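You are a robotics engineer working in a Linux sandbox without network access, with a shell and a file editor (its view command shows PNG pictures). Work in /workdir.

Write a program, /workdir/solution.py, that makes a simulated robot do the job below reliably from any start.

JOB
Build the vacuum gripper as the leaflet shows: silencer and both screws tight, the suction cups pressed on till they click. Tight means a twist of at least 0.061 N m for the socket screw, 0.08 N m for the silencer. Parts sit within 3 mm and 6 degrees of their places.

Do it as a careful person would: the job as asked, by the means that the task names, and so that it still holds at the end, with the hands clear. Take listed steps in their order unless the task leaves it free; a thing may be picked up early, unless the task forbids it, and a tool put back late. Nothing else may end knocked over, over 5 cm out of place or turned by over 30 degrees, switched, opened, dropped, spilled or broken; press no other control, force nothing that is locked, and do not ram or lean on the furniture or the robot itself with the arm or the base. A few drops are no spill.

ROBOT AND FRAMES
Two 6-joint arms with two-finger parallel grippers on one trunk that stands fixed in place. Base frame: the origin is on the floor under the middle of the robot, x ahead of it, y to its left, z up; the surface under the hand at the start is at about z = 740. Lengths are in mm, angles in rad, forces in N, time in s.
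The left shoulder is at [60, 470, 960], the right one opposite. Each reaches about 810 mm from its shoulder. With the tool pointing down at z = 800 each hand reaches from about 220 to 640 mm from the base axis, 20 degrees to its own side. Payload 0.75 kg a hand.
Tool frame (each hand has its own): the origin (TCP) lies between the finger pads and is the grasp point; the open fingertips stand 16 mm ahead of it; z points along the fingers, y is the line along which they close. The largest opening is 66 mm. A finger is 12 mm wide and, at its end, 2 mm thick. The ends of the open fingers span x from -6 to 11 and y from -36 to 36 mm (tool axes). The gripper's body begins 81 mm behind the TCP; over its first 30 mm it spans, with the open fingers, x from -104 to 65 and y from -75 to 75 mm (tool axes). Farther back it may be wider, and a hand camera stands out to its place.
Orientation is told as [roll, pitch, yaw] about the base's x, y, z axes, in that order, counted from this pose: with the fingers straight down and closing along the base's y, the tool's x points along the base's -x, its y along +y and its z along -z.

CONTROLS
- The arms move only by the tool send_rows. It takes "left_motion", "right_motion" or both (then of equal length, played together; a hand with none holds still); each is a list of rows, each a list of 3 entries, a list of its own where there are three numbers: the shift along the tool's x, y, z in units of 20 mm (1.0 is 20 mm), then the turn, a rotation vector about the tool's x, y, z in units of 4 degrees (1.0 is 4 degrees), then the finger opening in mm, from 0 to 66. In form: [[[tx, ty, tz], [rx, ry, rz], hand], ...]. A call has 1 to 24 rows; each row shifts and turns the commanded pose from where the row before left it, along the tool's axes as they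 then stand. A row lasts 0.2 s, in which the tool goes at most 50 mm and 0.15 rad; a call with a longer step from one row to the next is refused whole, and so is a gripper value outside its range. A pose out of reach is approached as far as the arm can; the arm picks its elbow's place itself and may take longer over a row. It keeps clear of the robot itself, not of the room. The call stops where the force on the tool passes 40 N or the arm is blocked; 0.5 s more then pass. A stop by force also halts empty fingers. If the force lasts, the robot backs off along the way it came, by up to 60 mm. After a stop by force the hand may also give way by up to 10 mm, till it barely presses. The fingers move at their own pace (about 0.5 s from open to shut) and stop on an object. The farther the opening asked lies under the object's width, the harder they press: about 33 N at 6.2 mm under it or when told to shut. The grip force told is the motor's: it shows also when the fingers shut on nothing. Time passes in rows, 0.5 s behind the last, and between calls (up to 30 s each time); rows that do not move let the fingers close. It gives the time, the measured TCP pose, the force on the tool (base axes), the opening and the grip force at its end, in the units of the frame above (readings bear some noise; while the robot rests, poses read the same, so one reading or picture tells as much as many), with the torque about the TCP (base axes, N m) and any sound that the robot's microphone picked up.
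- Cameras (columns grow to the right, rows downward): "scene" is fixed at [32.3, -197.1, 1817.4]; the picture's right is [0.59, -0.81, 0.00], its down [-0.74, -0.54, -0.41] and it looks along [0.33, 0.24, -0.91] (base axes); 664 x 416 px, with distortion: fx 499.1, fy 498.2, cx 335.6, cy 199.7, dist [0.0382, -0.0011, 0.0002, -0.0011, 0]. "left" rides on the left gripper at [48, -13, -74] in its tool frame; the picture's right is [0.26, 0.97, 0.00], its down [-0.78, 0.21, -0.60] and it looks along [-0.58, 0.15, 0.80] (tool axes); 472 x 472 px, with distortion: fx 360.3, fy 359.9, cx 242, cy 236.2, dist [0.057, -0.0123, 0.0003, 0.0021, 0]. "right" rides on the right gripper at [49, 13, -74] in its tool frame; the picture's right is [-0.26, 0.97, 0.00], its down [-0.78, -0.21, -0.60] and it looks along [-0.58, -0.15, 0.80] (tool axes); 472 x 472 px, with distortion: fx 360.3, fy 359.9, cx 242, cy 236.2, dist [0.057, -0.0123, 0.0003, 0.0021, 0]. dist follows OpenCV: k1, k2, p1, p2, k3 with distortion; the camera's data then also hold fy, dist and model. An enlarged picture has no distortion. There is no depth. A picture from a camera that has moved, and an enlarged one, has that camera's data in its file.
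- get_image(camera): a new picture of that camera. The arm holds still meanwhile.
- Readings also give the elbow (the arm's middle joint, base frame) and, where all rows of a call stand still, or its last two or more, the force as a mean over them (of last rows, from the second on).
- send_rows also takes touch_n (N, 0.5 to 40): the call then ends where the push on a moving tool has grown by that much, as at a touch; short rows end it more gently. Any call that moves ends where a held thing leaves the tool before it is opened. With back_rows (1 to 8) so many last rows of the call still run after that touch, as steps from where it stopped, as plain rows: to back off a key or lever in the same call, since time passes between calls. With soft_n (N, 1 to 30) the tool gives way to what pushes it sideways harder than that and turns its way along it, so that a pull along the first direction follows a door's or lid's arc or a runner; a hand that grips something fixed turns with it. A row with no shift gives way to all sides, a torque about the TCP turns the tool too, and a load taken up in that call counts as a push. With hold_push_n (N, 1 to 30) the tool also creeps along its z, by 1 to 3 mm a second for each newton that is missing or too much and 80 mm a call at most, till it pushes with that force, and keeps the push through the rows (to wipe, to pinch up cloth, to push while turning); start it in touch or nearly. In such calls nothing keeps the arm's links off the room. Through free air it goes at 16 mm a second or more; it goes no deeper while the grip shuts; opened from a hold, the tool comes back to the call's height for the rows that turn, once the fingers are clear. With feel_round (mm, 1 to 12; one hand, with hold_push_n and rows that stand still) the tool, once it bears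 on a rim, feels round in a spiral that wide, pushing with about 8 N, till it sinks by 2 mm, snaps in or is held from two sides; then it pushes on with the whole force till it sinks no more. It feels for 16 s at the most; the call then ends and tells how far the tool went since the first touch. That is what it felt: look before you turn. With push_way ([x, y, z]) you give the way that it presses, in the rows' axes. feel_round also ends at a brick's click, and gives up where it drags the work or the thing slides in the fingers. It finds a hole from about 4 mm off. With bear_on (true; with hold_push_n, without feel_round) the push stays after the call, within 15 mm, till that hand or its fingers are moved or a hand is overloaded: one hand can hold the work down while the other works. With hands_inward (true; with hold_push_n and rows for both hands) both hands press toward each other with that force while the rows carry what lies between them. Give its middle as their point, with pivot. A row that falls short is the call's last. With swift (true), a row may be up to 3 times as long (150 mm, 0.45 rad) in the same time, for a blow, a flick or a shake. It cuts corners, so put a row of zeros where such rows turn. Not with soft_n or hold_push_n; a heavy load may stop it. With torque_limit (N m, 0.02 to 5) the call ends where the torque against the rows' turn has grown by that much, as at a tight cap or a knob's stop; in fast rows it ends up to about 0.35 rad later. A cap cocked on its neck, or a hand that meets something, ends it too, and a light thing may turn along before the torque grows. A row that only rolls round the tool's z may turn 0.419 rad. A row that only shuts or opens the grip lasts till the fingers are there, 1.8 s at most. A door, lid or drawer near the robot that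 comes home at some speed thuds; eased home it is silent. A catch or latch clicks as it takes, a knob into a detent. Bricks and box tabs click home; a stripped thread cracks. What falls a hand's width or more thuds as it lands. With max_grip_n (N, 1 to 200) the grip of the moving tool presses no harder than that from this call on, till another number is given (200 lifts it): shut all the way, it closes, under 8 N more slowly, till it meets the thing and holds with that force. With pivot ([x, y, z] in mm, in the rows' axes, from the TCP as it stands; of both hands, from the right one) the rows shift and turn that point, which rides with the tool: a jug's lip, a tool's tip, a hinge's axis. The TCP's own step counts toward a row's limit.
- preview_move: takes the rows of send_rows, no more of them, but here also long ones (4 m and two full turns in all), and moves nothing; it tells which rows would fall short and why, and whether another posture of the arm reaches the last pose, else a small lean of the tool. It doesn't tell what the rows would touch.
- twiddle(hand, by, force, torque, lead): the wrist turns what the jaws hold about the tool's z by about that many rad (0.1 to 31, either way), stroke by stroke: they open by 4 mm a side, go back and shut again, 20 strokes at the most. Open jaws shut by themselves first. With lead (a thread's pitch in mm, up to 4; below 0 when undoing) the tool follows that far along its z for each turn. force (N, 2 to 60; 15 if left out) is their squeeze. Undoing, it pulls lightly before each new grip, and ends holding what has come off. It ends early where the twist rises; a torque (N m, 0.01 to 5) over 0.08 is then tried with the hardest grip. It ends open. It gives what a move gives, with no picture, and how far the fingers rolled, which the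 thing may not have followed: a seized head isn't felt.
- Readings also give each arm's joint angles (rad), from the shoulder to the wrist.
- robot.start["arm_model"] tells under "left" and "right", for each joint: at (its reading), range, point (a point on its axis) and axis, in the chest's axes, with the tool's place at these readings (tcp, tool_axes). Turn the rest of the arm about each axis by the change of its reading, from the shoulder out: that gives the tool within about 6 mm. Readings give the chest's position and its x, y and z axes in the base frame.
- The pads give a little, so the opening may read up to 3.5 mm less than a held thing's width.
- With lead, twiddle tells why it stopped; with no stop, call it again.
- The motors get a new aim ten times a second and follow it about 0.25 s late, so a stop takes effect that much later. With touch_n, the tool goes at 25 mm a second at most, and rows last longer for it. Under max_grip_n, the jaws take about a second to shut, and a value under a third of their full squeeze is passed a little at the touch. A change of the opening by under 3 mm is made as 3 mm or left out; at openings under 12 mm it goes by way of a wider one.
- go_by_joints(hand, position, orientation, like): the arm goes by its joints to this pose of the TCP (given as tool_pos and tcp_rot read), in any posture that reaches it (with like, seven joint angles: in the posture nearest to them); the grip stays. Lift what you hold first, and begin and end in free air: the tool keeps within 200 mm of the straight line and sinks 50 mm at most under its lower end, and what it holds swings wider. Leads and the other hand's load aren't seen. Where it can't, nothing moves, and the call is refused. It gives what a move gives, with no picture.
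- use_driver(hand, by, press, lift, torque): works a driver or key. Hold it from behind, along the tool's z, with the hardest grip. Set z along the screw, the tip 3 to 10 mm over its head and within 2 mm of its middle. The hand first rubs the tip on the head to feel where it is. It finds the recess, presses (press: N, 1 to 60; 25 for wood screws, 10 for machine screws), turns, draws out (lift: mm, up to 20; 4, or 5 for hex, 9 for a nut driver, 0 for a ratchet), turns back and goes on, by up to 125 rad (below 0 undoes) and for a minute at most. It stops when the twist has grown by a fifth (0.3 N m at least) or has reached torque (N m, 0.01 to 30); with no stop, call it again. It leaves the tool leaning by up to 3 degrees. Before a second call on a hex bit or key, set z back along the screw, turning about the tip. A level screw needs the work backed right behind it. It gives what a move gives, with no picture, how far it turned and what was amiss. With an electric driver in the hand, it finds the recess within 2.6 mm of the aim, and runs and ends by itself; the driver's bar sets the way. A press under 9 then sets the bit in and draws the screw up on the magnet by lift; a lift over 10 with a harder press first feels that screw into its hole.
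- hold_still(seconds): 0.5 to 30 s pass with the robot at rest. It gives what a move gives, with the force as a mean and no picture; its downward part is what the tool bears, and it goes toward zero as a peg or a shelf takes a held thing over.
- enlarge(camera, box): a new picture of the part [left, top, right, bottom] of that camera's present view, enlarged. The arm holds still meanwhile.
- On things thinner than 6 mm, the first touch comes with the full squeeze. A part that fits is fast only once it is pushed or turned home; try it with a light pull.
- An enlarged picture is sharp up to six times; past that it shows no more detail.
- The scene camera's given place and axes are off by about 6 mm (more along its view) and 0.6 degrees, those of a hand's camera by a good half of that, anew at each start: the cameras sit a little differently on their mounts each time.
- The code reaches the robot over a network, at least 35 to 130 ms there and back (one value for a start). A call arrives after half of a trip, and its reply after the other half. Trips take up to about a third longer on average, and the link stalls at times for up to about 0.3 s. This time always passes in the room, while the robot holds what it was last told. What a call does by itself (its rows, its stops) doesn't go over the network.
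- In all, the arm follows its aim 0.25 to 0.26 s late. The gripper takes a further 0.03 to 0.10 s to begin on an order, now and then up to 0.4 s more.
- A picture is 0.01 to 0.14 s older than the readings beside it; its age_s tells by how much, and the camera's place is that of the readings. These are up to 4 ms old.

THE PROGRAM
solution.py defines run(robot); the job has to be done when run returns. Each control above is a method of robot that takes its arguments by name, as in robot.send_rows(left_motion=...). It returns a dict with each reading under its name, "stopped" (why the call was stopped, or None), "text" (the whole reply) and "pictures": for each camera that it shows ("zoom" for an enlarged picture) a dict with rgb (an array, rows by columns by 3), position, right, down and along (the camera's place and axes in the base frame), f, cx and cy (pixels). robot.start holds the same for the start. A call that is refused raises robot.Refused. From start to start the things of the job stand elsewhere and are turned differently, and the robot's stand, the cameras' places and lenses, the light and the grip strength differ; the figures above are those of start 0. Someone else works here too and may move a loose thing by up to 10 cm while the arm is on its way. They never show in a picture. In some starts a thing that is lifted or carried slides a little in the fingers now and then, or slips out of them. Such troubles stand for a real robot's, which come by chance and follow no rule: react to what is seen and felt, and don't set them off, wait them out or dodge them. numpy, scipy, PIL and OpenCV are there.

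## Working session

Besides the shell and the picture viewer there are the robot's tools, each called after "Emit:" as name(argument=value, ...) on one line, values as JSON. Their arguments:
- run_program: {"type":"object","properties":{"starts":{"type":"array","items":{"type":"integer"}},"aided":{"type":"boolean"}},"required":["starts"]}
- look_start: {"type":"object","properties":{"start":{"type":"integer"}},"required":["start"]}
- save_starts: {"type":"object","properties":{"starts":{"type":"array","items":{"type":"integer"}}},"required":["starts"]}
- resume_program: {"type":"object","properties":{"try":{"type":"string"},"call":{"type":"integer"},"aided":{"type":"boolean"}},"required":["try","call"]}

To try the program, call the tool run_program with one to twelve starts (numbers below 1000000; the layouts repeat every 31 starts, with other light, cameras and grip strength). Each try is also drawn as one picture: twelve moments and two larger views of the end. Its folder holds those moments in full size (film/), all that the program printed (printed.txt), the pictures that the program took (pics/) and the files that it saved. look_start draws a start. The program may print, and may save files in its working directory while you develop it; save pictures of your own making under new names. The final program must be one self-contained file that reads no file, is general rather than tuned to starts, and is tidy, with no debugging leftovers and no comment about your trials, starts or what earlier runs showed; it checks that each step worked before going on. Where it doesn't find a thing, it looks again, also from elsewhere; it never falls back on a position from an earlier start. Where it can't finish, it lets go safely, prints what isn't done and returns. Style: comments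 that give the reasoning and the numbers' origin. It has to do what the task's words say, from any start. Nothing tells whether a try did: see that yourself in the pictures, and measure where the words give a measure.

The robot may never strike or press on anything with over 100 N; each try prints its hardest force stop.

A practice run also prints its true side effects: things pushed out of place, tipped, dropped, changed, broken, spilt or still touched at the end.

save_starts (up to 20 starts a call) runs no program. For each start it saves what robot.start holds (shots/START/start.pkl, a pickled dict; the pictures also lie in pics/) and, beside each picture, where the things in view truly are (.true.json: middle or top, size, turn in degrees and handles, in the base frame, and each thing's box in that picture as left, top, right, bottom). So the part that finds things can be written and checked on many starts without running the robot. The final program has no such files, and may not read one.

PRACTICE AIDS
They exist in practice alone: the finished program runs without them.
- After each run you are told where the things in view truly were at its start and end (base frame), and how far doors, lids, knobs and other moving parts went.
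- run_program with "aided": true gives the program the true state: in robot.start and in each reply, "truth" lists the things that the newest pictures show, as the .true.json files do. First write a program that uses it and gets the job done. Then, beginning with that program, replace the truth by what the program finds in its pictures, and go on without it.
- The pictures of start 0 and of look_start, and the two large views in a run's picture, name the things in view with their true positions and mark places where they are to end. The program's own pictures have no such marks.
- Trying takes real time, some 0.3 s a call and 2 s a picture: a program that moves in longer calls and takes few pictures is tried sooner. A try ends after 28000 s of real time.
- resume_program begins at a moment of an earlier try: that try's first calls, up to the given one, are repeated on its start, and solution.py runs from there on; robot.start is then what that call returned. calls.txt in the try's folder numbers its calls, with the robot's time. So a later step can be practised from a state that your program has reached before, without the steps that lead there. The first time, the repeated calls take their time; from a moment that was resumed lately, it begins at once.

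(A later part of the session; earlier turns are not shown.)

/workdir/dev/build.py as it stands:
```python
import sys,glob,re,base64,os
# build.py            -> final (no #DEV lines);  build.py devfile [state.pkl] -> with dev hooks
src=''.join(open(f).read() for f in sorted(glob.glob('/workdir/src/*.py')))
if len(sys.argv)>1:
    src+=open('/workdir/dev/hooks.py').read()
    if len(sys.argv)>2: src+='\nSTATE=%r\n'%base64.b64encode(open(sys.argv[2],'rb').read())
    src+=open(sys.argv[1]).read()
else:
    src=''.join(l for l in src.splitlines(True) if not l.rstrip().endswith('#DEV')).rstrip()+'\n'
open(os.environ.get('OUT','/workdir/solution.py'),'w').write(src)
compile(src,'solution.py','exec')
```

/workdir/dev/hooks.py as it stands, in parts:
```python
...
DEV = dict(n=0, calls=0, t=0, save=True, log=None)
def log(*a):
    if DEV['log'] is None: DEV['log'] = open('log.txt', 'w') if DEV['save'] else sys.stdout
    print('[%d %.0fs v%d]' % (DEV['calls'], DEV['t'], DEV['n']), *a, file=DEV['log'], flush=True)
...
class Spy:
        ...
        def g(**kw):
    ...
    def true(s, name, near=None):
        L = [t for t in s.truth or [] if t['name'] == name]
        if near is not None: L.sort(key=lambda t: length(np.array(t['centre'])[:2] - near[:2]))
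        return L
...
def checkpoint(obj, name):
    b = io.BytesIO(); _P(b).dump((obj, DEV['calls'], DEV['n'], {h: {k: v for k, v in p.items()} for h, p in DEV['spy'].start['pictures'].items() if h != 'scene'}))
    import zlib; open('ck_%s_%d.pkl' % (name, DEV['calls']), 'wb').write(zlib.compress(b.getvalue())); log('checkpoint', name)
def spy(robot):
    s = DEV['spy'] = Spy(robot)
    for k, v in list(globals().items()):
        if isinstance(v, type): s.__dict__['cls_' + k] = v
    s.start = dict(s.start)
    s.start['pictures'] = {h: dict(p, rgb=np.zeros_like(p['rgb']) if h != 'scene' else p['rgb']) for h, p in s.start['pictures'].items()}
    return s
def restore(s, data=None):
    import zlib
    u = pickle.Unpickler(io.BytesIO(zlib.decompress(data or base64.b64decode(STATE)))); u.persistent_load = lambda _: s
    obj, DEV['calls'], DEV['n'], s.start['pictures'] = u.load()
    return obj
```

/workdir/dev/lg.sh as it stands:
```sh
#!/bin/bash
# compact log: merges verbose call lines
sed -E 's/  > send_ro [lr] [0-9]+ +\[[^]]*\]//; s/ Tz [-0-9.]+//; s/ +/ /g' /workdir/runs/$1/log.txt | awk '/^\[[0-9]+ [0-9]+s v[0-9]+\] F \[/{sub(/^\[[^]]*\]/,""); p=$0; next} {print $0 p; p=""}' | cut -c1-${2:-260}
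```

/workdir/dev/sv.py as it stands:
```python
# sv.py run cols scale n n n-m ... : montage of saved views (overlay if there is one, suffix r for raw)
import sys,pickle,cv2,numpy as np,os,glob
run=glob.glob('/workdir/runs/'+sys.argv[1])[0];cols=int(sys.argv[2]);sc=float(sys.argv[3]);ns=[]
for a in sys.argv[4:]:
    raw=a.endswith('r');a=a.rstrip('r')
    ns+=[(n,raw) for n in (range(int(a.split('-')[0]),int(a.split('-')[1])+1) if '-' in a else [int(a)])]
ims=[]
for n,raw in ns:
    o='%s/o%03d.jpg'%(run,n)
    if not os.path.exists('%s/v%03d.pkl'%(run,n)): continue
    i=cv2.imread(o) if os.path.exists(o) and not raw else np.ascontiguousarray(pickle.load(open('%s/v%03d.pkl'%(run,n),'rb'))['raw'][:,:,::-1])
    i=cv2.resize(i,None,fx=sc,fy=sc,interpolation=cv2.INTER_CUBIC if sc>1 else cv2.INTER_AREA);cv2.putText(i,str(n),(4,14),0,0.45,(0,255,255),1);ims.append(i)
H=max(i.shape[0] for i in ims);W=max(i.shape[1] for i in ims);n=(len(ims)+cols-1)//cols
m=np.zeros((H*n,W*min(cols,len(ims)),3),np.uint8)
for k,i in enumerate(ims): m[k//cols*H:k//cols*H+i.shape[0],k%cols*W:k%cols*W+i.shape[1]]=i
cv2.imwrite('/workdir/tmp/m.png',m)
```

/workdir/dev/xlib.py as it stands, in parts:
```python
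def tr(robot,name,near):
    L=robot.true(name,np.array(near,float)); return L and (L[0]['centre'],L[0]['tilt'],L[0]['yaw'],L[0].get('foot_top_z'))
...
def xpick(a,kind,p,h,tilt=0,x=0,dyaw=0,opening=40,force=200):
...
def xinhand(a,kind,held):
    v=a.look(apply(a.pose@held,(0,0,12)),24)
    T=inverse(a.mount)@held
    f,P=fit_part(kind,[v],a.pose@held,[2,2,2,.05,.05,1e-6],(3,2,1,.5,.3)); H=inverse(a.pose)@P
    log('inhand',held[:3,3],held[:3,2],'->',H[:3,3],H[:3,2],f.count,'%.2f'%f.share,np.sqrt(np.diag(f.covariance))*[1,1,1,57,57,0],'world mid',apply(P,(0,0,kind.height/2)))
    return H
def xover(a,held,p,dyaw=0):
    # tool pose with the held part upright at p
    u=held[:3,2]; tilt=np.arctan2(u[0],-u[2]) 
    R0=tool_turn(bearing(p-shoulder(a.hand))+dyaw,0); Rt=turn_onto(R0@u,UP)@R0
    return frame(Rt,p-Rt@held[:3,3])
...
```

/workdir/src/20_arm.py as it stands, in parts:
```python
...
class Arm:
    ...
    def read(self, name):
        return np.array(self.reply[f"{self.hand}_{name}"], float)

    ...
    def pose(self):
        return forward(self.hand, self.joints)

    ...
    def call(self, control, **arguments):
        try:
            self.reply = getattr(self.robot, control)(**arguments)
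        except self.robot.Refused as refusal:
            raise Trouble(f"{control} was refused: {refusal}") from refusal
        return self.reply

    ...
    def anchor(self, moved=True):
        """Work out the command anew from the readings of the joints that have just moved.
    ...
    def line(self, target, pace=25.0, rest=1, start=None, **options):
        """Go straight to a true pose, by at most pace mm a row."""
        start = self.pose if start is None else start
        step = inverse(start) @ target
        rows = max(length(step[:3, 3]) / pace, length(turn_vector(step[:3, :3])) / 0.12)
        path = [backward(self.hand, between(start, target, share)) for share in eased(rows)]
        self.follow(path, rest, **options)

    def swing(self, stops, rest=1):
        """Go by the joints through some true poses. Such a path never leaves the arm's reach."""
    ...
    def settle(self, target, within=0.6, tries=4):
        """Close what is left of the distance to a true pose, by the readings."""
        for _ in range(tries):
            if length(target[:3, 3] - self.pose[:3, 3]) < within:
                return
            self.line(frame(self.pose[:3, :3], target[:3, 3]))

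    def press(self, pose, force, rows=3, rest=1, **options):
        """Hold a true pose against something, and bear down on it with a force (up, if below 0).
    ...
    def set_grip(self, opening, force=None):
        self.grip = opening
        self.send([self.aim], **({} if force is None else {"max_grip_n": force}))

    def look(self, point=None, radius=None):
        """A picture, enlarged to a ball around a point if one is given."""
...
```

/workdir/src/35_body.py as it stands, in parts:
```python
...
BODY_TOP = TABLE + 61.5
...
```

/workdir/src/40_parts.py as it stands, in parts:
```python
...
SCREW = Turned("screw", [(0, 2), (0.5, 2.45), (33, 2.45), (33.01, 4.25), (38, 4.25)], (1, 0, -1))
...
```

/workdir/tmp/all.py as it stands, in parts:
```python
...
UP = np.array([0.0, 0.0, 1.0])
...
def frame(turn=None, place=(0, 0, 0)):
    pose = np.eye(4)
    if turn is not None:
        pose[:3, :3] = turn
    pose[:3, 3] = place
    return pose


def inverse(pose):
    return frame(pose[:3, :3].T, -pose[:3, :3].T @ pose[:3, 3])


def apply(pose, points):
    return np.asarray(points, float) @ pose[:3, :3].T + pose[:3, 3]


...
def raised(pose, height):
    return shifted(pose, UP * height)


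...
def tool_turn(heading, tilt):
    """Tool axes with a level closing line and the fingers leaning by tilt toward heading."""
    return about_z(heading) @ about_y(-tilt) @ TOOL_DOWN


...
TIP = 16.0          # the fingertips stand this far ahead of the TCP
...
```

View /workdir/tmp/m.png

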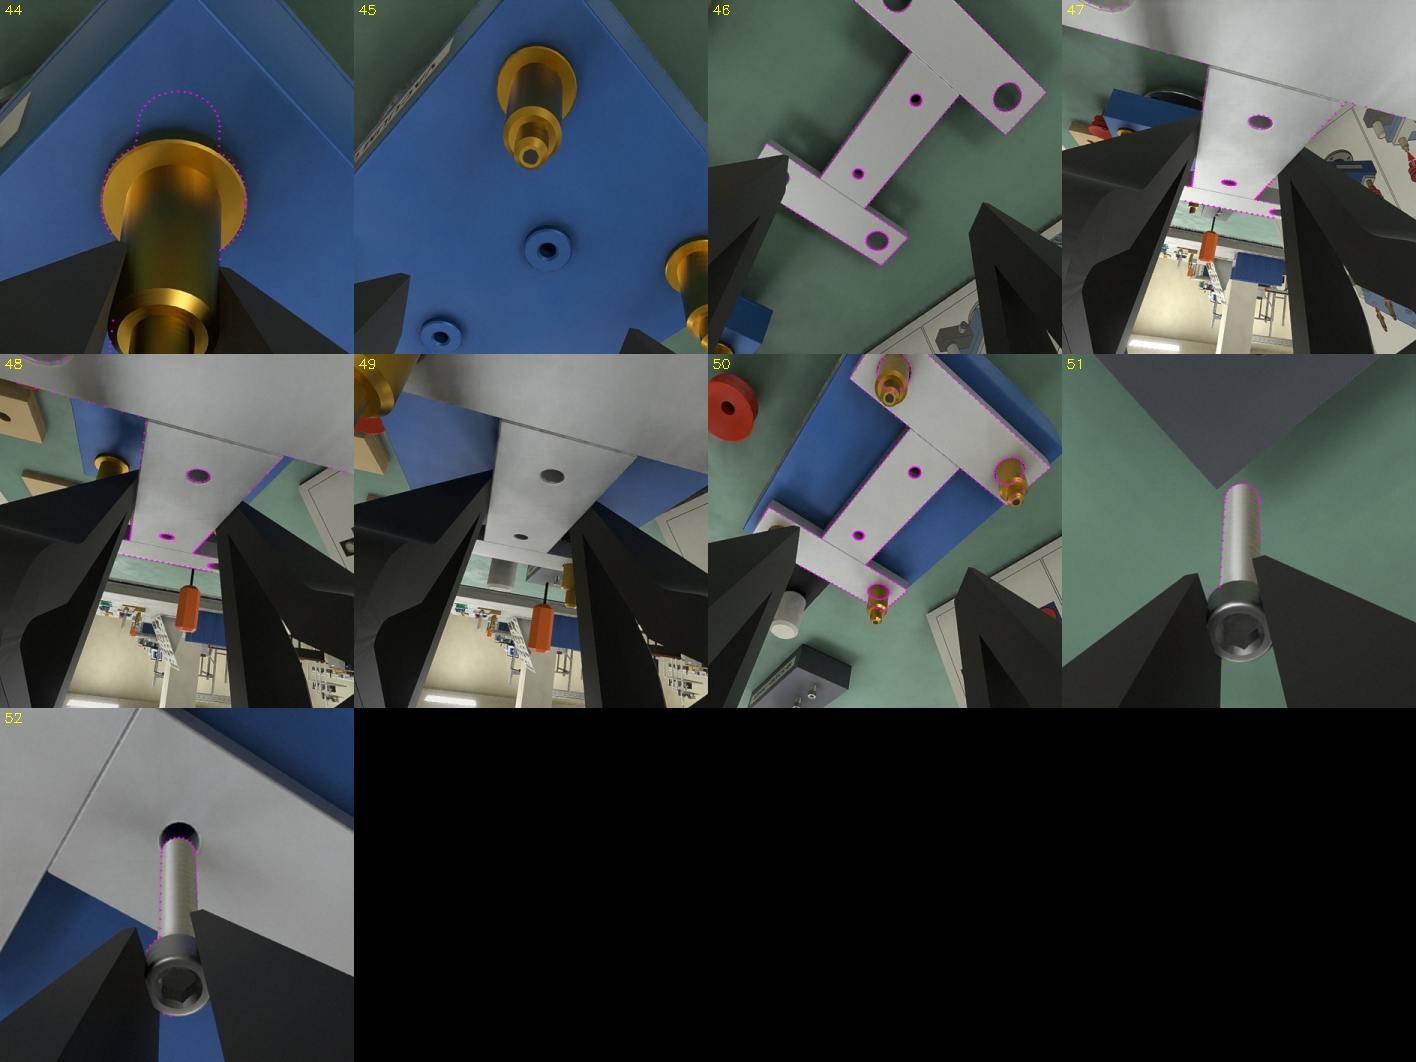

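```bash
cd /workdir
cat >> dev/xlib.py <<'EOF'
def xscrewin(robot,a,held,mouth,T0,depths=(0,-3,-8,-14,-20,-26,-30,-33)):
    robot.verbose=True; T=raised(T0,4)
    for z in depths:
        a.line(raised(T0,z),pace=3,start=T,free=False); T=raised(T0,z); f=apply(a.pose,held[:3,3])-mouth; log('z',z,f)
        if f[2]-z>6: break
    a.press(raised(T0,f[2]),3); log('pressed',apply(a.pose,held[:3,3])-mouth)
    robot.verbose=False
    xinhand(a,SCREW,held); log(tr(robot,'socket screw',mouth))
def xtwiddle(robot,a,name,mouth,held,n=3,**kw):
    for i in range(n):
        r=a.call('twiddle',hand=a.hand,by=31,**kw); log('foot',apply(a.pose,held[:3,3])-mouth,'q',a.reading)
        a.look(mouth,30); log(tr(robot,name,mouth))
        if r['stopped']: break
    a.way*=0; a.anchor(); a.grip=a.opening
EOF
cat > tmp/x.py <<'EOF'
def run(robot):
    robot=spy(robot); c,held=restore(robot); L,R=c.arms; a=R
    mouth=apply(c.body,(24,0,11)); T0=xover(a,held,mouth)
    xscrewin(robot,a,held,mouth,T0); checkpoint((c,held),'sc2'); log(a.reading)
    xtwiddle(robot,a,'socket screw',mouth,held,force=33,torque=0.079,lead=.8)
    a.line(raised(a.pose,90)); checkpoint(c,'sc3')
    held=xpick(a,SCREW,(480.7,-376.2,744.3)-np.r_[13.5*np.sin(.33)*np.array([np.cos(.22),np.sin(.22)]),0],49,tilt=.33,opening=20,dyaw=0)
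    xinhand(a,SCREW,held); log(tr(robot,'socket screw',a.pose[:3,3]))
    mouth=apply(c.body,(-24,0,11)); T0=xover(a,held,mouth)
    a.swing([raised(T0,60)]); T=raised(T0,4); a.line(T); a.settle(T)
    xinhand(a,SCREW,held); log('hover',apply(a.pose,held[:3,3])-mouth,tr(robot,'socket screw',mouth))
    xscrewin(robot,a,held,mouth,T0); checkpoint((c,held),'sc4'); log(a.reading)
    xtwiddle(robot,a,'socket screw',mouth,held,force=33,torque=0.079,lead=.8)
    a.line(raised(a.pose,90)); checkpoint(c,'sc5')
EOF
cat dev/xlib.py tmp/x.py > tmp/xx.py; python3 dev/build.py tmp/xx.py runs/016_start0/ck_sc1_264.pkl
```

```text
(no output)
```

Emit:
resume_program(try="016_start0", call=264, aided=true)

```text
start 0: the program crashed; ended at 540 s after 25 calls; force stops 0; side effects: none; picture: runs/017_start0/film.png
truly, at the start (base frame, mm): brass stem middle [553.0, 286.0, 766.0], turned -51.0 degrees; brass stem middle [224.0, 187.0, 766.0], turned 107.0 degrees; brass stem middle [360.0, 11.0, 766.0], turned 155.0 degrees; brass stem middle [336.0, 332.0, 766.0], turned -69.0 degrees; keeper middle [440.0, 98.0, 756.0], turned -90.0 degrees; suction cup middle [299.0, 21.0, 754.0], turned -154.0 degrees; suction cup middle [307.0, -134.0, 754.0], turned 48.0 degrees; suction cup middle [328.0, -470.0, 754.0], turned -114.0 degrees; silencer middle [245.0, 46.0, 761.0], turned -133.0 degrees; silencer block middle [270.0, -200.0, 747.0], turned -90.0 degrees; stem board middle [310.0, 170.0, 751.0], turned -90.0 degrees; leaflet middle [638.0, -12.0, 873.0], turned -98.0 degrees; peg board middle [310.0, -360.0, 747.0], turned -90.0 degrees; hex driver middle [479.0, -428.0, 807.0], turned -91.0 degrees; screw block middle [480.0, -389.0, 755.0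], turned -91.0 degrees
truly, at the end (base frame, mm): brass stem middle [429.0, -48.0, 812.0], turned -88.0 degrees; brass stem middle [361.0, -48.0, 812.0], turned 165.0 degrees; brass stem middle [429.0, -152.0, 812.0], turned 143.0 degrees; brass stem middle [361.0, -152.0, 812.0], turned -78.0 degrees; keeper middle [395.0, -100.0, 809.0], turned -90.0 degrees; suction cup middle [299.0, 21.0, 754.0], turned -154.0 degrees; suction cup middle [307.0, -134.0, 754.0], turned 48.0 degrees; suction cup middle [328.0, -470.0, 754.0], turned -114.0 degrees; suction cup middle [231.0, -468.0, 754.0], turned 166.0 degrees; socket screw middle [395.0, -124.0, 803.0], turned 81.0 degrees; socket screw middle [531.0, -367.0, 743.0], turned 178.0 degrees; silencer middle [395.0, -212.0, 806.0], turned -155.0 degrees; hex driver middle [477.0, -433.0, 806.0], turned -87.0 degrees; screw block middle [478.0, -390.0, 755.0], turned -90.0 degrees; peg board middle [310.0, -360.0, 747.0], turned -90.0 degrees; silencer block middle [270.0, -200.0, 747.0], turned -90.0 degrees
Traceback (most recent call last):
  File "solution.py", line 988, in run
    a.swing([raised(T0,60)]); T=raised(T0,4); a.line(T); a.settle(T)
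    ~~~~~~~^^^^^^^^^^^^^^^^^
  File "solution.py", line 305, in swing
    self.follow(path, rest)
    ~~~~~~~~~~~^^^^^^^^^^^^
  File "solution.py", line 282, in follow
    self.send(aims + aims[-1:] * rest, **options)
    ~~~~~~~~~^^^^^^^^^^^^^^^^^^^^^^^^^^^^^^^^^^^^
  File "solution.py", line 255, in send
    raise Stopped(self.reply["stopped"])
<run_path>.Stopped: stopped in row 2 (right hand): the held thing left the tool; the commanded pose is now the measured one
```

```bash
cd /workdir && dev/lg.sh 017* 330; python3 dev/sv.py 017* 4 0.75 53-56; python3 - <<'EOF'
import pickle,numpy as np
np.set_printoptions(precision=1,suppress=True,linewidth=170)
f=open('/workdir/runs/017_start0/sends.pkl','rb')
try:
  while 1:
    n,h,cmd,q,way,F,T,w=pickle.load(f)
    if n>274: print(n,(cmd-q)*1000,way,F,q*57.3)
except EOFError: pass
EOF
```

```text
[265 482s v52] z 0 [-0.68 0.46 -0.19] F [0.0, 0.0, 2.3] w 6.7 33.3 
[266 484s v52] z -3 [-0.46 -0.26 -2.21] F [2.1, 0.6, 3.3] w 6.7 32.8 
[267 485s v52] z -8 [-0.43 -0.47 -6.41] F [-0.3, 2.1, 2.8] w 6.7 32.8 
[268 487s v52] z -14 [ 0.31 -0.86 -13.2 ] F [2.6, 1.2, 2.1] w 6.7 33.2 
[269 488s v52] z -20 [ 0.59 -0.29 -18.12] F [1.9, -0.1, 3.4] w 6.7 33.1 
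[270 490s v52] z -26 [ 0.95 -0.36 -25.19] F [1.8, 1.3, 2.2] w 6.7 32.6 
[271 492s v52] z -30 [ 0.58 -0.5 -29.01] F [2.2, 0.2, 6.9] w 6.7 32.7 
[272 493s v52] z -33 [ 0.73 -0.47 -29.11] F [-0.6, -1.2, 15.1] w 6.7 32.7 
[273 494s v52] pressed [ 0.72 -0.39 -29.21] F [0.4, 1.5, 9.9] w 6.7 32.9 
[274 494s v53] inhand [ 1.02 0. 50.41] [ 0. -0. -1.] -> [ 1.02 0. 50.41] [ 0. -0. -1.] 0 0.00 [2. 2. 2. 2.85 2.85 0. ] world mid [ 396.5 -123.09 802.29]
[274 494s v53] ([395.0, -124.0, 804.0], 0, -107.0, [785.0, 823.0])
[274 494s v53] checkpoint sc2
[274 494s v53] [ 0.82 0.6 1.46 -0.05 1.08 -0.01]
[275 520s v53] > twiddle r 0 {'hand': 'right', 'by': 31, 'force': 33, 'torque': 0.079, 'lead': 0.8} [396.7, -122.9, 837.0] F [-0.7, -1.2, -0.3] w 0.0 26.0 {'stopped': 'the grip shut on nothing', 'fingers rolled': 2.635, 'strokes': 3}
[275 520s v53] foot [ -0.02 0.41 -25.3 ] q [ 0.82 0.6 1.45 -0.05 1.1 1.9 ]
[276 520s v54] ([395.0, -124.0, 803.0], 0, 81.0, [784.0, 822.0])
[277 522s v54] checkpoint sc3
[285 534s v54] at grasp [2.11 0.17 3.59]
[286 536s v54] grip 6.3 32.4
[288 538s v55] inhand [21.89 0. 47.85] [-0.38 -0.02 -0.93] -> [18.01 2.42 47.27] [-0.42 -0.04 -0.91] 7 0.12 [1.59 0.21 1.42 0.47 2.44 0. ] world mid [ 471.71 -379.99 858.95]
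[288 538s v55] ([478.0, -381.0, 856.0], 9, -77.0, [836.0, 875.0])
277 [ -1.3 -54.2   3.8   0.4 -10.4   0.7] [ 0. -1. -1.  0.  1.  0.] [-0.7  0.9 -2.2] [ 46.9  29.2  75.1  -2.7  76.9 108.6]
278 [  4.1  25.5  -5.8  -0.3 -22.2   1.6] [-1.  1.  1.  1. -1. -1.] [-0.8 -0.1  1.4] [ 13.   13.6 116.5  -2.3  31.3  -1.5]
279 [ -1.6  10.   12.    0.8 -24.7  -2.4] [ 1.  1.  1. -1. -1.  1.] [0.4 0.3 2.8] [ 13.7  21.1 117.3  -2.6  22.9  -0.9]
280 [ -2.3   7.1   9.5  -0.9 -19.4   0.7] [-1.  1.  1.  1. -1. -1.] [ 0.  -0.2  0.9] [ 13.4  21.3 117.4  -2.2  22.8  -1.6]
281 [  1.1  12.7  14.    0.8 -10.3   2.6] [ 1.  1.  1. -1. -1.  1.] [0.4 0.5 7.7] [ 13.5  22.6 117.4  -2.6  20.3  -1.2]
282 [ -3.8  10.1  21.    0.8 -17.6  10.8] [-1.  1.  1.  1. -1. -1.] [ 0.9  2.5 14.6] [ 13.5  22.5 117.8  -2.4  19.1  -2.2]
283 [ -3.4  12.6  16.1  12.2 -20.3  -6.3] [-1.  1.  1.  1. -1. -1.] [ 2.8  1.  18.4] [ 13.4  22.2 118.7  -2.9  18.   -2.1]
284 [ -0.9  14.3  12.1   9.8 -18.7  -9.7] [ 1.  1.  1. -1. -1.  1.] [ 3.4  0.7 20.6] [ 13.7  22.  119.3  -3.7  17.   -1.2]
285 [ -2.4  14.2  11.9   2.8 -17.3   2. ] [-1.  1.  1.  1. -1. -1.] [ 3.6  1.8 24.4] [ 13.5  21.9 119.7  -3.6  16.2  -1.8]
286 [ -1.1  14.7   9.4  -9.1 -18.1  13. ] [-1.  1.  1.  1. -1. -1.] [ 2.5  2.5 25.7] [ 13.4  21.9 119.8  -2.9  16.2  -2.7]
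287 [ 10.7 -49.2 -19.8 -20.7 -16.   -3.2] [-1. -1. -1.  1.  1. -1.] [-0.7 -0.2 -3.8] [ 12.6   9.  115.2  -1.4  36.2  -3. ]
```

View /workdir/tmp/m.png

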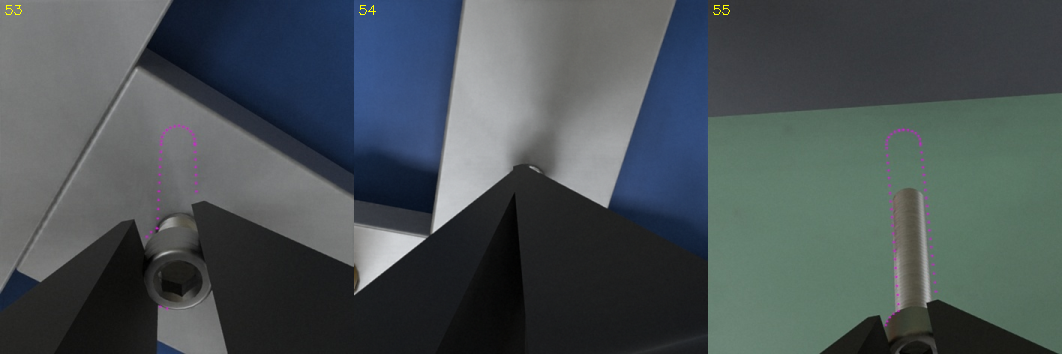

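```bash
cd /workdir
cat dev/tab.py; cat > dev/layouts.py <<'EOF'
import json,glob,numpy as np
def layout(s):
    L=[]
    for f in glob.glob('/workdir/shots/%d/pics/*.true.json'%s):
        j=json.load(open(f)); j=j if isinstance(j,list) else next(v for v in j.values() if isinstance(v,list))
        for t in j:
            if not any(u['name']==t['name'] and u['centre']==t['centre'] for u in L): L.append(t)
    return L
if __name__=='__main__':
  for s in range(31):
    L=layout(s); g=lambda n:[t for t in L if t['name']==n]
    b=None
    for n,o in (('silencer block',(120,100)),('peg board',(80,260)),('stem board',(80,-270))):
        if g(n) and b is None: b=np.array(g(n)[0]['centre'][:2])+o
    r=lambda p:'%3d/%3d'%(np.hypot(p[0]-60,p[1]-470),np.hypot(p[0]-60,p[1]+470))
    sb=g('screw block'); sc=''
    if sb:
        c=np.array(sb[0]['centre'][:2]);y=np.radians(sb[0]['yaw']);d=np.array([np.cos(y),np.sin(y)]); sc='y%4d '%sb[0]['yaw']+r(c-45*d)+' '+r(c-12*d)
    print('%2d'%s,b.astype(int),'port',r(b+(0,-112)),'holes',r(b+(0,24)),r(b-(0,24)),'| screws',sc,'| sil',*[r(t['centre']) for t in g('silencer')])
EOF
python3 dev/layouts.py
cat > tmp/x.py <<'EOF'
def roll(a,by,step=.4,rest=0,**kw):
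    n=int(np.ceil(abs(by)/step))
    return a.call('send_rows',**{a.hand+'_motion':[[[0,0,0],[0,0,np.degrees(by/n)/4],a.grip]]*n+[[[0,0,0],[0,0,0],a.grip]]*rest},**kw)
def run(robot):
    robot=spy(robot); c,held=restore(robot); L,R=c.arms; a=R
    mouth=apply(c.body,(24,0,11)); T0=xover(a,held,mouth)
    tip=lambda: apply(a.pose,(0,0,TIP))-mouth
    a.press(raised(T0,-29),0); a.set_grip(16); log(tip())
    T=frame(T0[:3,:3],mouth+UP*(TIP+1)); a.line(T); a.settle(T); log(tip())
    roll(a,-2)
    for i in range(12):
        a.set_grip(0); t0=tip(); w=a.opening
        roll(a,3.6); roll(a,.4,.1); Tz=a.read('ft_torque')[2]; q5=a.read('tcp_rot')[2]; t1=tip()
        a.set_grip(16); q6=a.read('tcp_rot')[2]; a.look(mouth+UP*5,12); log(t0,t1,w,'Tz',Tz,'dq %.3f'%(q6-q5),tr(robot,'socket screw',mouth))
        roll(a,-4)
    checkpoint((c,held),'sc3')
EOF
cat dev/xlib.py tmp/x.py > tmp/xx.py; python3 dev/build.py tmp/xx.py runs/017_start0/ck_sc2_274.pkl
```

```text
import json,pickle,numpy as np,collections
for s in range(31):
    t=json.load(open(f'/workdir/shots/{s}/pics/000_scene.true.json'))['things']
    by=collections.defaultdict(list)
    for x in t: by[x['name']].append(x)
    print('==',s)
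    for n in ['brass stem','suction cup','silencer','keeper','hex driver','leaflet']+[k for k in by if k not in ('brass stem','suction cup','silencer','keeper','hex driver','leaflet','stem board','peg board','silencer block','screw block','socket screw')]:
        print('  ',n[:9],' '.join('(%d,%d,%d%s%s)'%(*x['centre'],' y%d'%x['yaw'] if n in('keeper','leaflet') or x['tilt']>2 else '',' T%d'%x['tilt'] if x['tilt']>2 else '') for x in by[n]),end=';')
    print()
 0 [ 390 -100] port 757/418 holes 637/513 679/478 | screws y -91 916/439 945/430 | sil 462/548
 1 [440 150] port 575/634 holes 481/747 512/706 | screws y -93 712/550 738/527 | sil 553/933
 2 [ 440 -100] port 780/459 holes 665/547 705/513 | screws  | sil 595/516
 3 [ 340 -150] port 783/348 holes 658/443 702/407 | screws y -86 950/394 981/392 | sil 984/167
 4 [540 -50] port 793/570 holes 690/653 725/622 | screws  | sil 987/424
 5 [440 150] port 575/634 holes 481/747 512/706 | screws  | sil 741/621
 6 [390 -50] port 712/451 holes 595/553 636/515 | screws y -99 883/458 909/442 | sil 606/430
 7 [390 100] port 584/564 holes 478/679 513/637 | screws y-104 713/512 737/485 | sil 627/657
 8 [390   0] port 669/486 holes 554/594 594/554 | screws  | sil 453/621
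 9 [490   0] port 723/559 holes 619/654 654/619 | screws y -85 867/530 896/520 | sil 756/733
10 [ 390 -100] port 757/418 holes 637/513 679/478 | screws y -75 922/446 954/447 | sil 753/462
11 [ 390 -100] port 757/418 holes 637/513 679/478 | screws  | sil 554/552
12 [490   0] port 723/559 holes 619/654 654/619 | screws y -67 820/575 852/572 | sil 985/497
13 [490   0] port 723/559 holes 619/654 654/619 | screws y -86 858/525 887/514 | sil 718/514
14 [ 490 -100] port 806/501 holes 694/583 733/551 | screws  | sil 823/649
15 [540  50] port 716/629 holes 622/725 653/690 | screws  | sil
16 [ 490 -100] port 806/501 holes 694/583 733/551 | screws  | sil 801/644
17 [440   0] port 695/522 holes 585/623 623/585 | screws  | sil 616/698
18 [ 390 -150] port 802/390 holes 681/476 723/443 | screws  | sil 540/487
19 [440  50] port 653/557 holes 548/663 584/624 | screws  | sil 655/505
20 [ 390 -100] port 757/418 holes 637/513 679/478 | screws y -85 887/384 918/377 | sil 582/457
21 [440 -50] port 737/489 holes 624/584 663/548 | screws  | sil 521/630
22 [ 490 -100] port 806/501 holes 694/583 733/551 | screws  | sil 653/467
23 [390   0] port 669/486 holes 554/594 594/554 | screws y-105 856/456 880/435 | sil 722/443
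24 [ 540 -150] port 875/523 holes 765/590 803/563 | screws  | sil 967/585
25 [440 -50] port 737/489 holes 624/584 663/548 | screws  | sil 415/636
26 [ 440 -150] port 824/433 holes 706/512 747/481 | screws  | sil 900/456
27 [ 540 -150] port 875/523 holes 765/590 803/563 | screws  | sil 883/691
28 [490  50] port 684/592 holes 584/693 618/656 | screws  | sil 673/742
29 [ 390 -100] port 757/418 holes 637/513 679/478 | screws  | sil 652/425
30 [540 150] port 645/698 holes 563/803 590/765 | screws y -93 779/651 802/631 | sil 720/729
```

Emit:
resume_program(try="017_start0", call=274, aided=true)

```text
start 0: the program ran to its end; ended at 603 s after 79 calls; force stops 0; side effects: vg screw0 is still touched; picture: runs/018_start0/film.png
truly, at the start (base frame, mm): brass stem middle [553.0, 286.0, 766.0], turned -51.0 degrees; brass stem middle [224.0, 187.0, 766.0], turned 107.0 degrees; brass stem middle [360.0, 11.0, 766.0], turned 155.0 degrees; brass stem middle [336.0, 332.0, 766.0], turned -69.0 degrees; keeper middle [440.0, 98.0, 756.0], turned -90.0 degrees; suction cup middle [299.0, 21.0, 754.0], turned -154.0 degrees; suction cup middle [307.0, -134.0, 754.0], turned 48.0 degrees; suction cup middle [328.0, -470.0, 754.0], turned -114.0 degrees; silencer middle [245.0, 46.0, 761.0], turned -133.0 degrees; silencer block middle [270.0, -200.0, 747.0], turned -90.0 degrees; stem board middle [310.0, 170.0, 751.0], turned -90.0 degrees; leaflet middle [638.0, -12.0, 873.0], turned -98.0 degrees; peg board middle [310.0, -360.0, 747.0], turned -90.0 degrees; hex driver middle [479.0, -428.0, 807.0], turned -91.0 degrees; screw block middle [480.0, -389.0, 755.0], turned -91.0 degrees
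truly, at the end (base frame, mm): brass stem middle [361.0, -48.0, 812.0], turned 169.0 degrees; brass stem middle [429.0, -152.0, 812.0], turned 146.0 degrees; brass stem middle [361.0, -152.0, 812.0], turned -79.0 degrees; keeper middle [396.0, -100.0, 809.0], turned -90.0 degrees; suction cup middle [299.0, 21.0, 754.0], turned -154.0 degrees; suction cup middle [307.0, -134.0, 754.0], turned 48.0 degrees; socket screw middle [395.0, -124.0, 799.0], turned -158.0 degrees; silencer block middle [270.0, -200.0, 747.0], turned -90.0 degrees; keeper rest middle [440.0, 99.0, 746.0], turned -90.0 degrees; leaflet middle [638.0, -12.0, 873.0], turned -98.0 degrees; peg board middle [310.0, -360.0, 747.0], turned -90.0 degrees; screw block middle [480.0, -389.0, 755.0], turned -91.0 degrees; stem board middle [310.0, 170.0, 751.0], turned -90.0 degrees; hex driver middle [480.0, -427.0, 807.0], turned -91.0 degrees
```

```bash
cd /workdir && dev/lg.sh 018* 330; python3 dev/sv.py 018* 6 0.5 54 56 59 62 63 65
```

```text
[276 497s v53] [1.07 0.78 5.31]
[280 501s v53] [ 0.01 -0.33 1.31]
[286 508s v54] [ 0.12 -0.66 0.8 ] [-0.4 -0.51 0.43] 6.8 dq -0.009 ([395.0, -124.0, 803.0], 0, 25.0, [784.0, 822.0])
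[292 517s v55] [-0.9 -0.65 -0.49] [-0.01 -1.32 -0.37] 7.0 dq -0.018 ([395.0, -124.0, 803.0], 0, 154.0, [784.0, 822.0])
[298 525s v56] [-2.14 -0.07 -0.25] [ 0.45 -2.27 -0.59] 7.2 dq -0.007 ([395.0, -124.0, 802.0], 0, -78.0, [783.0, 821.0])
[304 534s v57] [-1.02 -0.55 -0.29] [ 0.2 -1.55 -0.39] 7.2 dq -0.010 ([395.0, -124.0, 802.0], 0, 62.0, [783.0, 821.0])
[310 542s v58] [-1.65 -0.3 -0.26] [ 0.7 -1.85 -0.39] 6.8 dq -0.012 ([395.0, -124.0, 801.0], 0, -162.0, [782.0, 820.0])
[316 550s v59] [-0.59 -0.78 -0.5 ] [-0.09 -0.95 -0.49] 6.8 dq -0.011 ([395.0, -124.0, 801.0], 0, -30.0, [782.0, 820.0])
[322 559s v60] [-1.92 -0.12 -0.48] [ 0.47 -2.03 -0.67] 7.2 dq -0.012 ([395.0, -124.0, 800.0], 0, 98.0, [781.0, 819.0])
[328 567s v61] [-1.02 -0.73 -0.38] [ 0.31 -1.34 -0.69] 7.2 dq -0.011 ([395.0, -124.0, 800.0], 0, -128.0, [781.0, 819.0])
[334 576s v62] [-1.33 -0.56 -0.49] [ 0.31 -1.34 -0.59] 7.0 dq -0.007 ([395.0, -124.0, 799.0], 0, 10.0, [780.0, 818.0])
[340 584s v63] [-2.03 -0.13 -0.38] [ 0.31 -1.78 -0.6 ] 6.8 dq -0.007 ([395.0, -124.0, 799.0], 0, -154.0, [780.0, 818.0])
[346 592s v64] [ 0.48 -0.95 -0.5 ] [-4.46 5.2 -0.29] 7.0 dq 0.005 ([395.0, -124.0, 799.0], 0, -159.0, [780.0, 818.0]) F [1.6, 2.9, 0.7] w 0.0 25.9 {'stopped': 'stopped in row 4 (right hand): the held thing left the tool; the commanded pose is now the measured one', 'stopped in row 4 (right hand)': 'the held thing left the tool; 
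[352 601s v65] [-4.13 0.43 1.55] [ 0.02 -0.99 1.72] 6.3 dq 0.004 ([395.0, -124.0, 799.0], 0, -158.0, [780.0, 818.0])
[353 603s v65] checkpoint sc3
```

View /workdir/tmp/m.png

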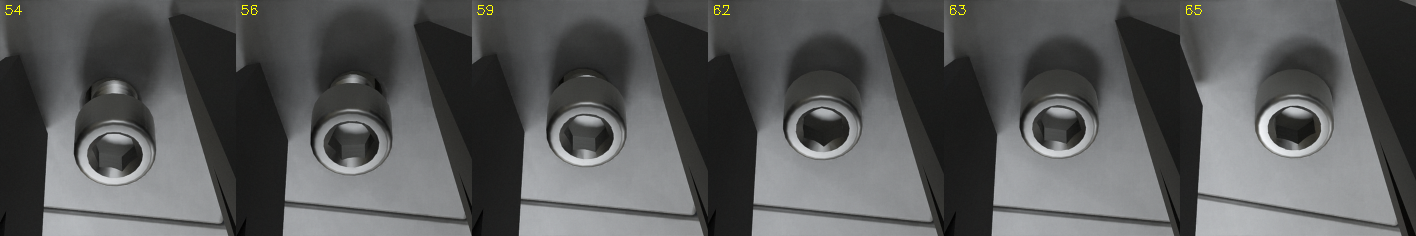

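```bash
cd /workdir && grep -o "Tz [-0-9.]*" runs/018*/log.txt | tr '\n' ' '
cat >> dev/xlib.py <<'EOF'
def roll(a,by,step=.4,rest=0,**kw):
    n=int(np.ceil(abs(by)/step))
    return a.call('send_rows',**{a.hand+'_motion':[[[0,0,0],[0,0,np.degrees(by/n)/4],a.grip]]*n+[[[0,0,0],[0,0,0],a.grip]]*rest},**kw)
EOF
cat > tmp/x.py <<'EOF'
def run(robot):
    robot=spy(robot); c,held=restore(robot); L,R=c.arms; a=R; a.reply=robot.robot.start; DEV['calls']=335; a.way*=0; a.anchor()
    mouth=apply(c.body,(24,0,11))
    tip=lambda: apply(a.pose,(0,0,TIP))-mouth
    a.set_grip(0)
    for i in range(4):
        r=roll(a,.5,.05,torque_limit=.03); log(a.read('tcp_rot')[2],'T',a.read('ft_torque'),tip())
    for lim in (.03,.03,.03,.05,.07,.09,.12,.15):
        a.set_grip(16); a.look(mouth+UP*5,12); log(tr(robot,'socket screw',mouth)); roll(a,-.3); roll(a,.1); a.set_grip(0); y0=a.read('tcp_rot')[2]; T0=a.read('ft_torque')
        r=roll(a,.5,.03,torque_limit=lim); log(lim,'turned %.3f'%(y0-a.read('tcp_rot')[2]),'T',T0,a.read('ft_torque'),tip())
        log([a.call('hold_still',seconds=.5)['right_ft_torque'][2] for _ in range(4)])
EOF
cat dev/xlib.py tmp/x.py > tmp/xx.py; python3 dev/build.py tmp/xx.py runs/018_start0/ck_sc3_353.pkl
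```

```text
Tz -0.01 Tz 0.08 Tz 0.13 Tz 0.06 Tz 0.13 Tz 0.05 Tz 0.08 Tz 0.08 Tz 0.11 Tz 0.13 Tz 0.0 Tz 0.0 Tz 0.03 
```

Emit:
resume_program(try="018_start0", call=335, aided=true)

```text
start 0: the program ran to its end; ended at 693 s after 85 calls; force stops 0; side effects: vg screw0 is still touched; picture: runs/019_start0/film.png
truly, at the start (base frame, mm): brass stem middle [553.0, 286.0, 766.0], turned -51.0 degrees; brass stem middle [224.0, 187.0, 766.0], turned 107.0 degrees; brass stem middle [360.0, 11.0, 766.0], turned 155.0 degrees; brass stem middle [336.0, 332.0, 766.0], turned -69.0 degrees; keeper middle [440.0, 98.0, 756.0], turned -90.0 degrees; suction cup middle [299.0, 21.0, 754.0], turned -154.0 degrees; suction cup middle [307.0, -134.0, 754.0], turned 48.0 degrees; suction cup middle [328.0, -470.0, 754.0], turned -114.0 degrees; silencer middle [245.0, 46.0, 761.0], turned -133.0 degrees; silencer block middle [270.0, -200.0, 747.0], turned -90.0 degrees; stem board middle [310.0, 170.0, 751.0], turned -90.0 degrees; leaflet middle [638.0, -12.0, 873.0], turned -98.0 degrees; peg board middle [310.0, -360.0, 747.0], turned -90.0 degrees; hex driver middle [479.0, -428.0, 807.0], turned -91.0 degrees; screw block middle [480.0, -389.0, 755.0], turned -91.0 degrees
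truly, at the end (base frame, mm): brass stem middle [361.0, -48.0, 812.0], turned 169.0 degrees; brass stem middle [361.0, -152.0, 812.0], turned -79.0 degrees; keeper middle [396.0, -100.0, 809.0], turned -90.0 degrees; suction cup middle [299.0, 21.0, 754.0], turned -154.0 degrees; suction cup middle [307.0, -134.0, 754.0], turned 48.0 degrees; socket screw middle [395.0, -124.0, 799.0], turned -153.0 degrees; silencer block middle [270.0, -200.0, 747.0], turned -90.0 degrees; keeper rest middle [440.0, 99.0, 746.0], turned -90.0 degrees; leaflet middle [638.0, -12.0, 873.0], turned -98.0 degrees; peg board middle [310.0, -360.0, 747.0], turned -90.0 degrees; screw block middle [480.0, -389.0, 755.0], turned -91.0 degrees; hex driver middle [480.0, -427.0, 807.0], turned -91.0 degrees; stem board middle [310.0, 170.0, 751.0], turned -90.0 degrees
```

```bash
cd /workdir && grep -v hold_st runs/019*/log.txt | sed -E 's/ +/ /g' | cut -c1-250
```

```text
[337 584s v65] > send_ro r 10 {'torque_limit': 0.03} [394.3, -122.0, 827.3] F [2.2, 1.1, 5.1] Tz -0.03 w 6.8 32.8 {'stopped': 'stopped in row 10 (right hand): the torque grew by the amount asked; the commanded pose is now the measured one', 'stopped 
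[337 584s v65] 2.423 T [-0.27 0.12 -0.03] [-1.68 0.69 -0.57]
[338 584s v65] > send_ro r 10 {'torque_limit': 0.03} [394.4, -121.9, 827.3] F [0.1, 2.6, 4.3] Tz -0.1 w 6.8 32.8 {'stopped': 'stopped in row 3 (right hand): the torque grew by the amount asked; the commanded pose is now the measured one', 'stopped in
[338 584s v65] 2.395 T [-0.04 0.23 -0.1 ] [-1.56 0.76 -0.59]
[339 588s v65] > send_ro r 10 {'torque_limit': 0.03} [394.8, -121.6, 827.4] F [2.5, 2.5, 0.7] Tz -0.03 w 6.8 32.9 {'stopped': 'stopped in row 8 (right hand): the torque grew by the amount asked; the commanded pose is now the measured one', 'stopped i
[339 588s v65] 2.068 T [-0.17 0.11 -0.03] [-1.11 1.09 -0.48]
[340 592s v65] 1.576 T [ 0.11 -0.15 0.04] [-0.35 1.31 -0.48]
[342 593s v66] ([395.0, -124.0, 799.0], 0, -63.0, [780.0, 818.0])
[346 603s v66] 0.03 turned 0.495 T [-0.1 0.09 -0.01] [ 0.05 -0.11 0.07] [ 0.14 0.89 -0.09]
[350 607s v66] [0.03, 0.04, 0.02, 0.04]
[352 608s v67] ([395.0, -124.0, 799.0], 0, -92.0, [780.0, 818.0])
[356 617s v67] 0.03 turned 0.488 T [ 0.24 -0.12 0.01] [ 0.06 -0.15 0.05] [ 0.52 0.6 -0.08]
[360 622s v67] [0.07, 0.06, 0.07, 0.03]
[362 622s v68] ([395.0, -124.0, 799.0], 0, -120.0, [780.0, 818.0])
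[366 628s v68] > send_ro r 17 {'torque_limit': 0.03} [396.3, -122.6, 827.6] F [2.4, 2.0, 2.3] Tz -0.03 w 7.2 33.1 {'stopped': 'stopped in row 8 (right hand): the torque grew by the amount asked; the commanded pose is now the measured one', 'stopped i
[366 628s v68] 0.03 turned 0.184 T [-0.12 0.12 0.02] [-0.14 0.1 -0.03] [ 0.41 0.1 -0.28]
[370 632s v68] [-0.03, -0.01, 0.0, 0.03]
[372 633s v69] ([395.0, -124.0, 799.0], 0, -131.0, [780.0, 818.0])
[376 638s v69] > send_ro r 17 {'torque_limit': 0.05} [396.0, -122.7, 827.7] F [2.8, 2.0, 1.4] Tz -0.05 w 7.0 33.4 {'stopped': 'stopped in row 4 (right hand): the torque grew by the amount asked; the commanded pose is now the measured one', 'stopped i
[376 638s v69] 0.05 turned 0.075 T [-0.12 0.12 -0.02] [-0.16 0.05 -0.05] [ 0.13 0.01 -0.18]
[380 642s v69] [-0.03, 0.02, -0.01, 0.01]
[382 643s v70] ([395.0, -124.0, 799.0], 0, -135.0, [780.0, 818.0])
[386 649s v70] > send_ro r 17 {'torque_limit': 0.07} [395.9, -122.8, 827.7] F [2.8, 2.4, 2.6] Tz -0.03 w 6.7 32.8 {'stopped': 'stopped in row 7 (right hand): the torque grew by the amount asked; the commanded pose is now the measured one', 'stopped i
[386 649s v70] 0.07 turned 0.171 T [-0.19 0.12 0.03] [-0.16 0.04 -0.03] [ 0.06 -0.08 -0.18]
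[390 653s v70] [-0.03, 0.0, 0.01, 0.02]
[392 654s v71] ([395.0, -124.0, 799.0], 0, -143.0, [780.0, 818.0])
[396 662s v71] > send_ro r 17 {'torque_limit': 0.09} [395.9, -122.9, 827.7] F [2.3, 3.0, 2.9] Tz -0.05 w 6.7 32.6 {'stopped': 'stopped in row 10 (right hand): the torque grew by the amount asked; the commanded pose is now the measured one', 'stopped 
[396 662s v71] 0.09 turned 0.259 T [-0.1 0.08 -0.01] [-0.17 0.07 -0.05] [ 0.09 -0.16 -0.18]
[400 666s v71] [-0.01, 0.02, 0.01, -0.04]
[402 667s v72] ([395.0, -124.0, 799.0], 0, -146.0, [780.0, 818.0])
[406 676s v72] 0.12 turned 0.494 T [-0.16 0.07 0.02] [-0.05 -0.01 0.09] [ 0.53 -0.05 -0.18]
[410 680s v72] [0.1, 0.1, 0.05, 0.06]
[412 681s v73] ([395.0, -124.0, 799.0], 0, -150.0, [780.0, 818.0])
[416 688s v73] 0.15 turned 0.492 T [-0.09 0.01 -0.03] [-0.07 0.06 0.12] [ 0.08 -0.46 0.02]
[420 693s v73] [0.06, 0.0, 0.05, 0.07]
```

```bash
cd /workdir && cat > tmp/x.py <<'EOF'
def run(robot):
    robot=spy(robot); c,held=restore(robot); L,R=c.arms; a=R; a.reply=robot.robot.start; DEV['calls']=420; a.way*=0; a.anchor()
    mouth=apply(c.body,(24,0,11))
    tip=lambda: apply(inverse(a.pose),mouth)-(0,0,TIP)
    a.set_grip(16)
    for x,z in ((0,1),(3.3,1),(3.3,2.5)):
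        T=frame(tool_turn(.8,0)); T[:3,3]=mouth-T[:3,:3]@(x,0,TIP+z); a.line(T); a.settle(T,.4,6)
        for grip in (16,0):
            Z=[]
            for k in range(3):
                a.set_grip(grip); t0=tip()
                for j in range(5):
                    roll(a,.08); Z.append(a.read('ft_torque')[2])
                t1=tip(); a.set_grip(16); roll(a,-.4)
                if not grip: a.look(mouth+UP*5,12); log(t0,t1,tr(robot,'socket screw',mouth))
            log(x,z,grip,np.array(Z),'mean %.3f'%np.mean(np.reshape(Z,(3,5))[:,1:]))
    a.line(raised(a.pose,100)); checkpoint(c,'sc4')
EOF
cat dev/xlib.py tmp/x.py > tmp/xx.py; python3 dev/build.py tmp/xx.py runs/018_start0/ck_sc3_353.pkl
```

```text
(no output)
```

Emit:
resume_program(try="019_start0", call=420, aided=true)

```text
start 0: the program ran to its end; ended at 837 s after 176 calls; force stops 0; side effects: none; picture: runs/020_start0/film.png
truly, at the start (base frame, mm): brass stem middle [553.0, 286.0, 766.0], turned -51.0 degrees; brass stem middle [224.0, 187.0, 766.0], turned 107.0 degrees; brass stem middle [360.0, 11.0, 766.0], turned 155.0 degrees; brass stem middle [336.0, 332.0, 766.0], turned -69.0 degrees; keeper middle [440.0, 98.0, 756.0], turned -90.0 degrees; suction cup middle [299.0, 21.0, 754.0], turned -154.0 degrees; suction cup middle [307.0, -134.0, 754.0], turned 48.0 degrees; suction cup middle [328.0, -470.0, 754.0], turned -114.0 degrees; silencer middle [245.0, 46.0, 761.0], turned -133.0 degrees; silencer block middle [270.0, -200.0, 747.0], turned -90.0 degrees; stem board middle [310.0, 170.0, 751.0], turned -90.0 degrees; leaflet middle [638.0, -12.0, 873.0], turned -98.0 degrees; peg board middle [310.0, -360.0, 747.0], turned -90.0 degrees;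 hex driver middle [479.0, -428.0, 807.0], turned -91.0 degrees; screw block middle [480.0, -389.0, 755.0], turned -91.0 degrees
truly, at the end (base frame, mm): brass stem middle [361.0, -48.0, 812.0], turned 169.0 degrees; brass stem middle [429.0, -152.0, 812.0], turned 146.0 degrees; brass stem middle [361.0, -152.0, 812.0], turned -79.0 degrees; keeper middle [396.0, -100.0, 809.0], turned -90.0 degrees; suction cup middle [299.0, 21.0, 754.0], turned -154.0 degrees; suction cup middle [307.0, -134.0, 754.0], turned 48.0 degrees; socket screw middle [395.0, -124.0, 799.0], turned -153.0 degrees; silencer middle [395.0, -212.0, 806.0], turned -155.0 degrees; silencer block middle [270.0, -200.0, 747.0], turned -90.0 degrees; leaflet middle [638.0, -12.0, 873.0], turned -98.0 degrees; keeper rest middle [440.0, 99.0, 746.0], turned -90.0 degrees; peg board middle [310.0, -360.0, 747.0], turned -90.0 degrees; hex driver middle [480.0, -427.0, 807.0], turned -91.0 degrees; screw block middle [480.0, -389.0, 755.0], turned -91.0 degrees; stem board middle [310.0, 170.0, 751.0], turned -90.0 degrees
```

```bash
cd /workdir && grep -v hold_st runs/020*/log.txt | sed -E 's/ +/ /g' | cut -c1-250
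```

```text
[452 721s v65] 0 1 16 [-0.02 -0.03 0.04 0.02 0.01 0.07 0.01 0.01 0.01 0. 0. 0. -0.01 0.02 0. ] mean 0.007
[461 727s v66] [1.41 0.74 5.26] [1.68 0.18 5.76] ([395.0, -124.0, 799.0], 0, -153.0, [780.0, 818.0])
[470 734s v67] [1.72 0.75 6.15] [2.23 0.05 6.65] ([395.0, -124.0, 799.0], 0, -153.0, [780.0, 818.0])
[479 740s v68] [1.9 0.89 6.85] [1.92 0.23 7.05] ([395.0, -124.0, 799.0], 0, -153.0, [780.0, 818.0])
[479 740s v68] 0 1 0 [ 0.03 0.04 -0.01 0.01 -0.02 0.01 0.02 0.06 0.02 0.01 -0.01 0.01 0.02 0.02 0.03] mean 0.017
[510 768s v68] 3.3 1 16 [-0.02 0. -0.06 0.03 0.02 0.01 0.01 0. 0. -0.04 0. -0.02 0.01 -0.03 -0.02] mean -0.008
[519 774s v69] [ 7.21 -2.06 7.64] [ 5.86 -3.62 8.22] ([395.0, -124.0, 799.0], 0, -153.0, [780.0, 818.0])
[528 781s v70] [ 6.76 -1.96 8.56] [ 5.59 -4. 9.23] ([395.0, -124.0, 799.0], 0, -153.0, [780.0, 818.0])
[537 788s v71] [ 7.2 -1.86 9.83] [ 6.55 -4.5 10.3 ] ([395.0, -124.0, 799.0], 0, -153.0, [780.0, 818.0])
[537 788s v71] 3.3 1 0 [-0.03 -0.01 -0.01 0.01 -0.04 0.01 0. 0.02 -0.02 0.02 -0.03 0. 0.01 0.01 -0.03] mean -0.003
[568 814s v71] 3.3 2.5 16 [-0.04 0.01 -0.02 -0.01 0.05 -0.05 -0.02 0.03 0.04 0. 0. -0.03 0.01 -0.02 -0.01] mean 0.003
[577 821s v72] [ 2.68 -0.31 7.1 ] [ 3.09 -1.82 7.79] ([395.0, -124.0, 799.0], 0, -153.0, [780.0, 818.0])
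[586 828s v73] [ 3.95 -0.27 8.58] [ 3.72 -1.59 9.08] ([395.0, -124.0, 799.0], 0, -153.0, [780.0, 818.0])
[595 834s v74] [ 4.36 -0.32 9.67] [ 3.97 -1.85 9.97] ([395.0, -124.0, 799.0], 0, -153.0, [780.0, 818.0])
[595 834s v74] 3.3 2.5 0 [ 0.01 -0.02 -0.05 -0.03 -0.05 -0.03 0.01 0.03 0.03 0.02 0.05 0.02 0.02 0.01 0.03] mean 0.002
[596 837s v74] checkpoint sc4
```

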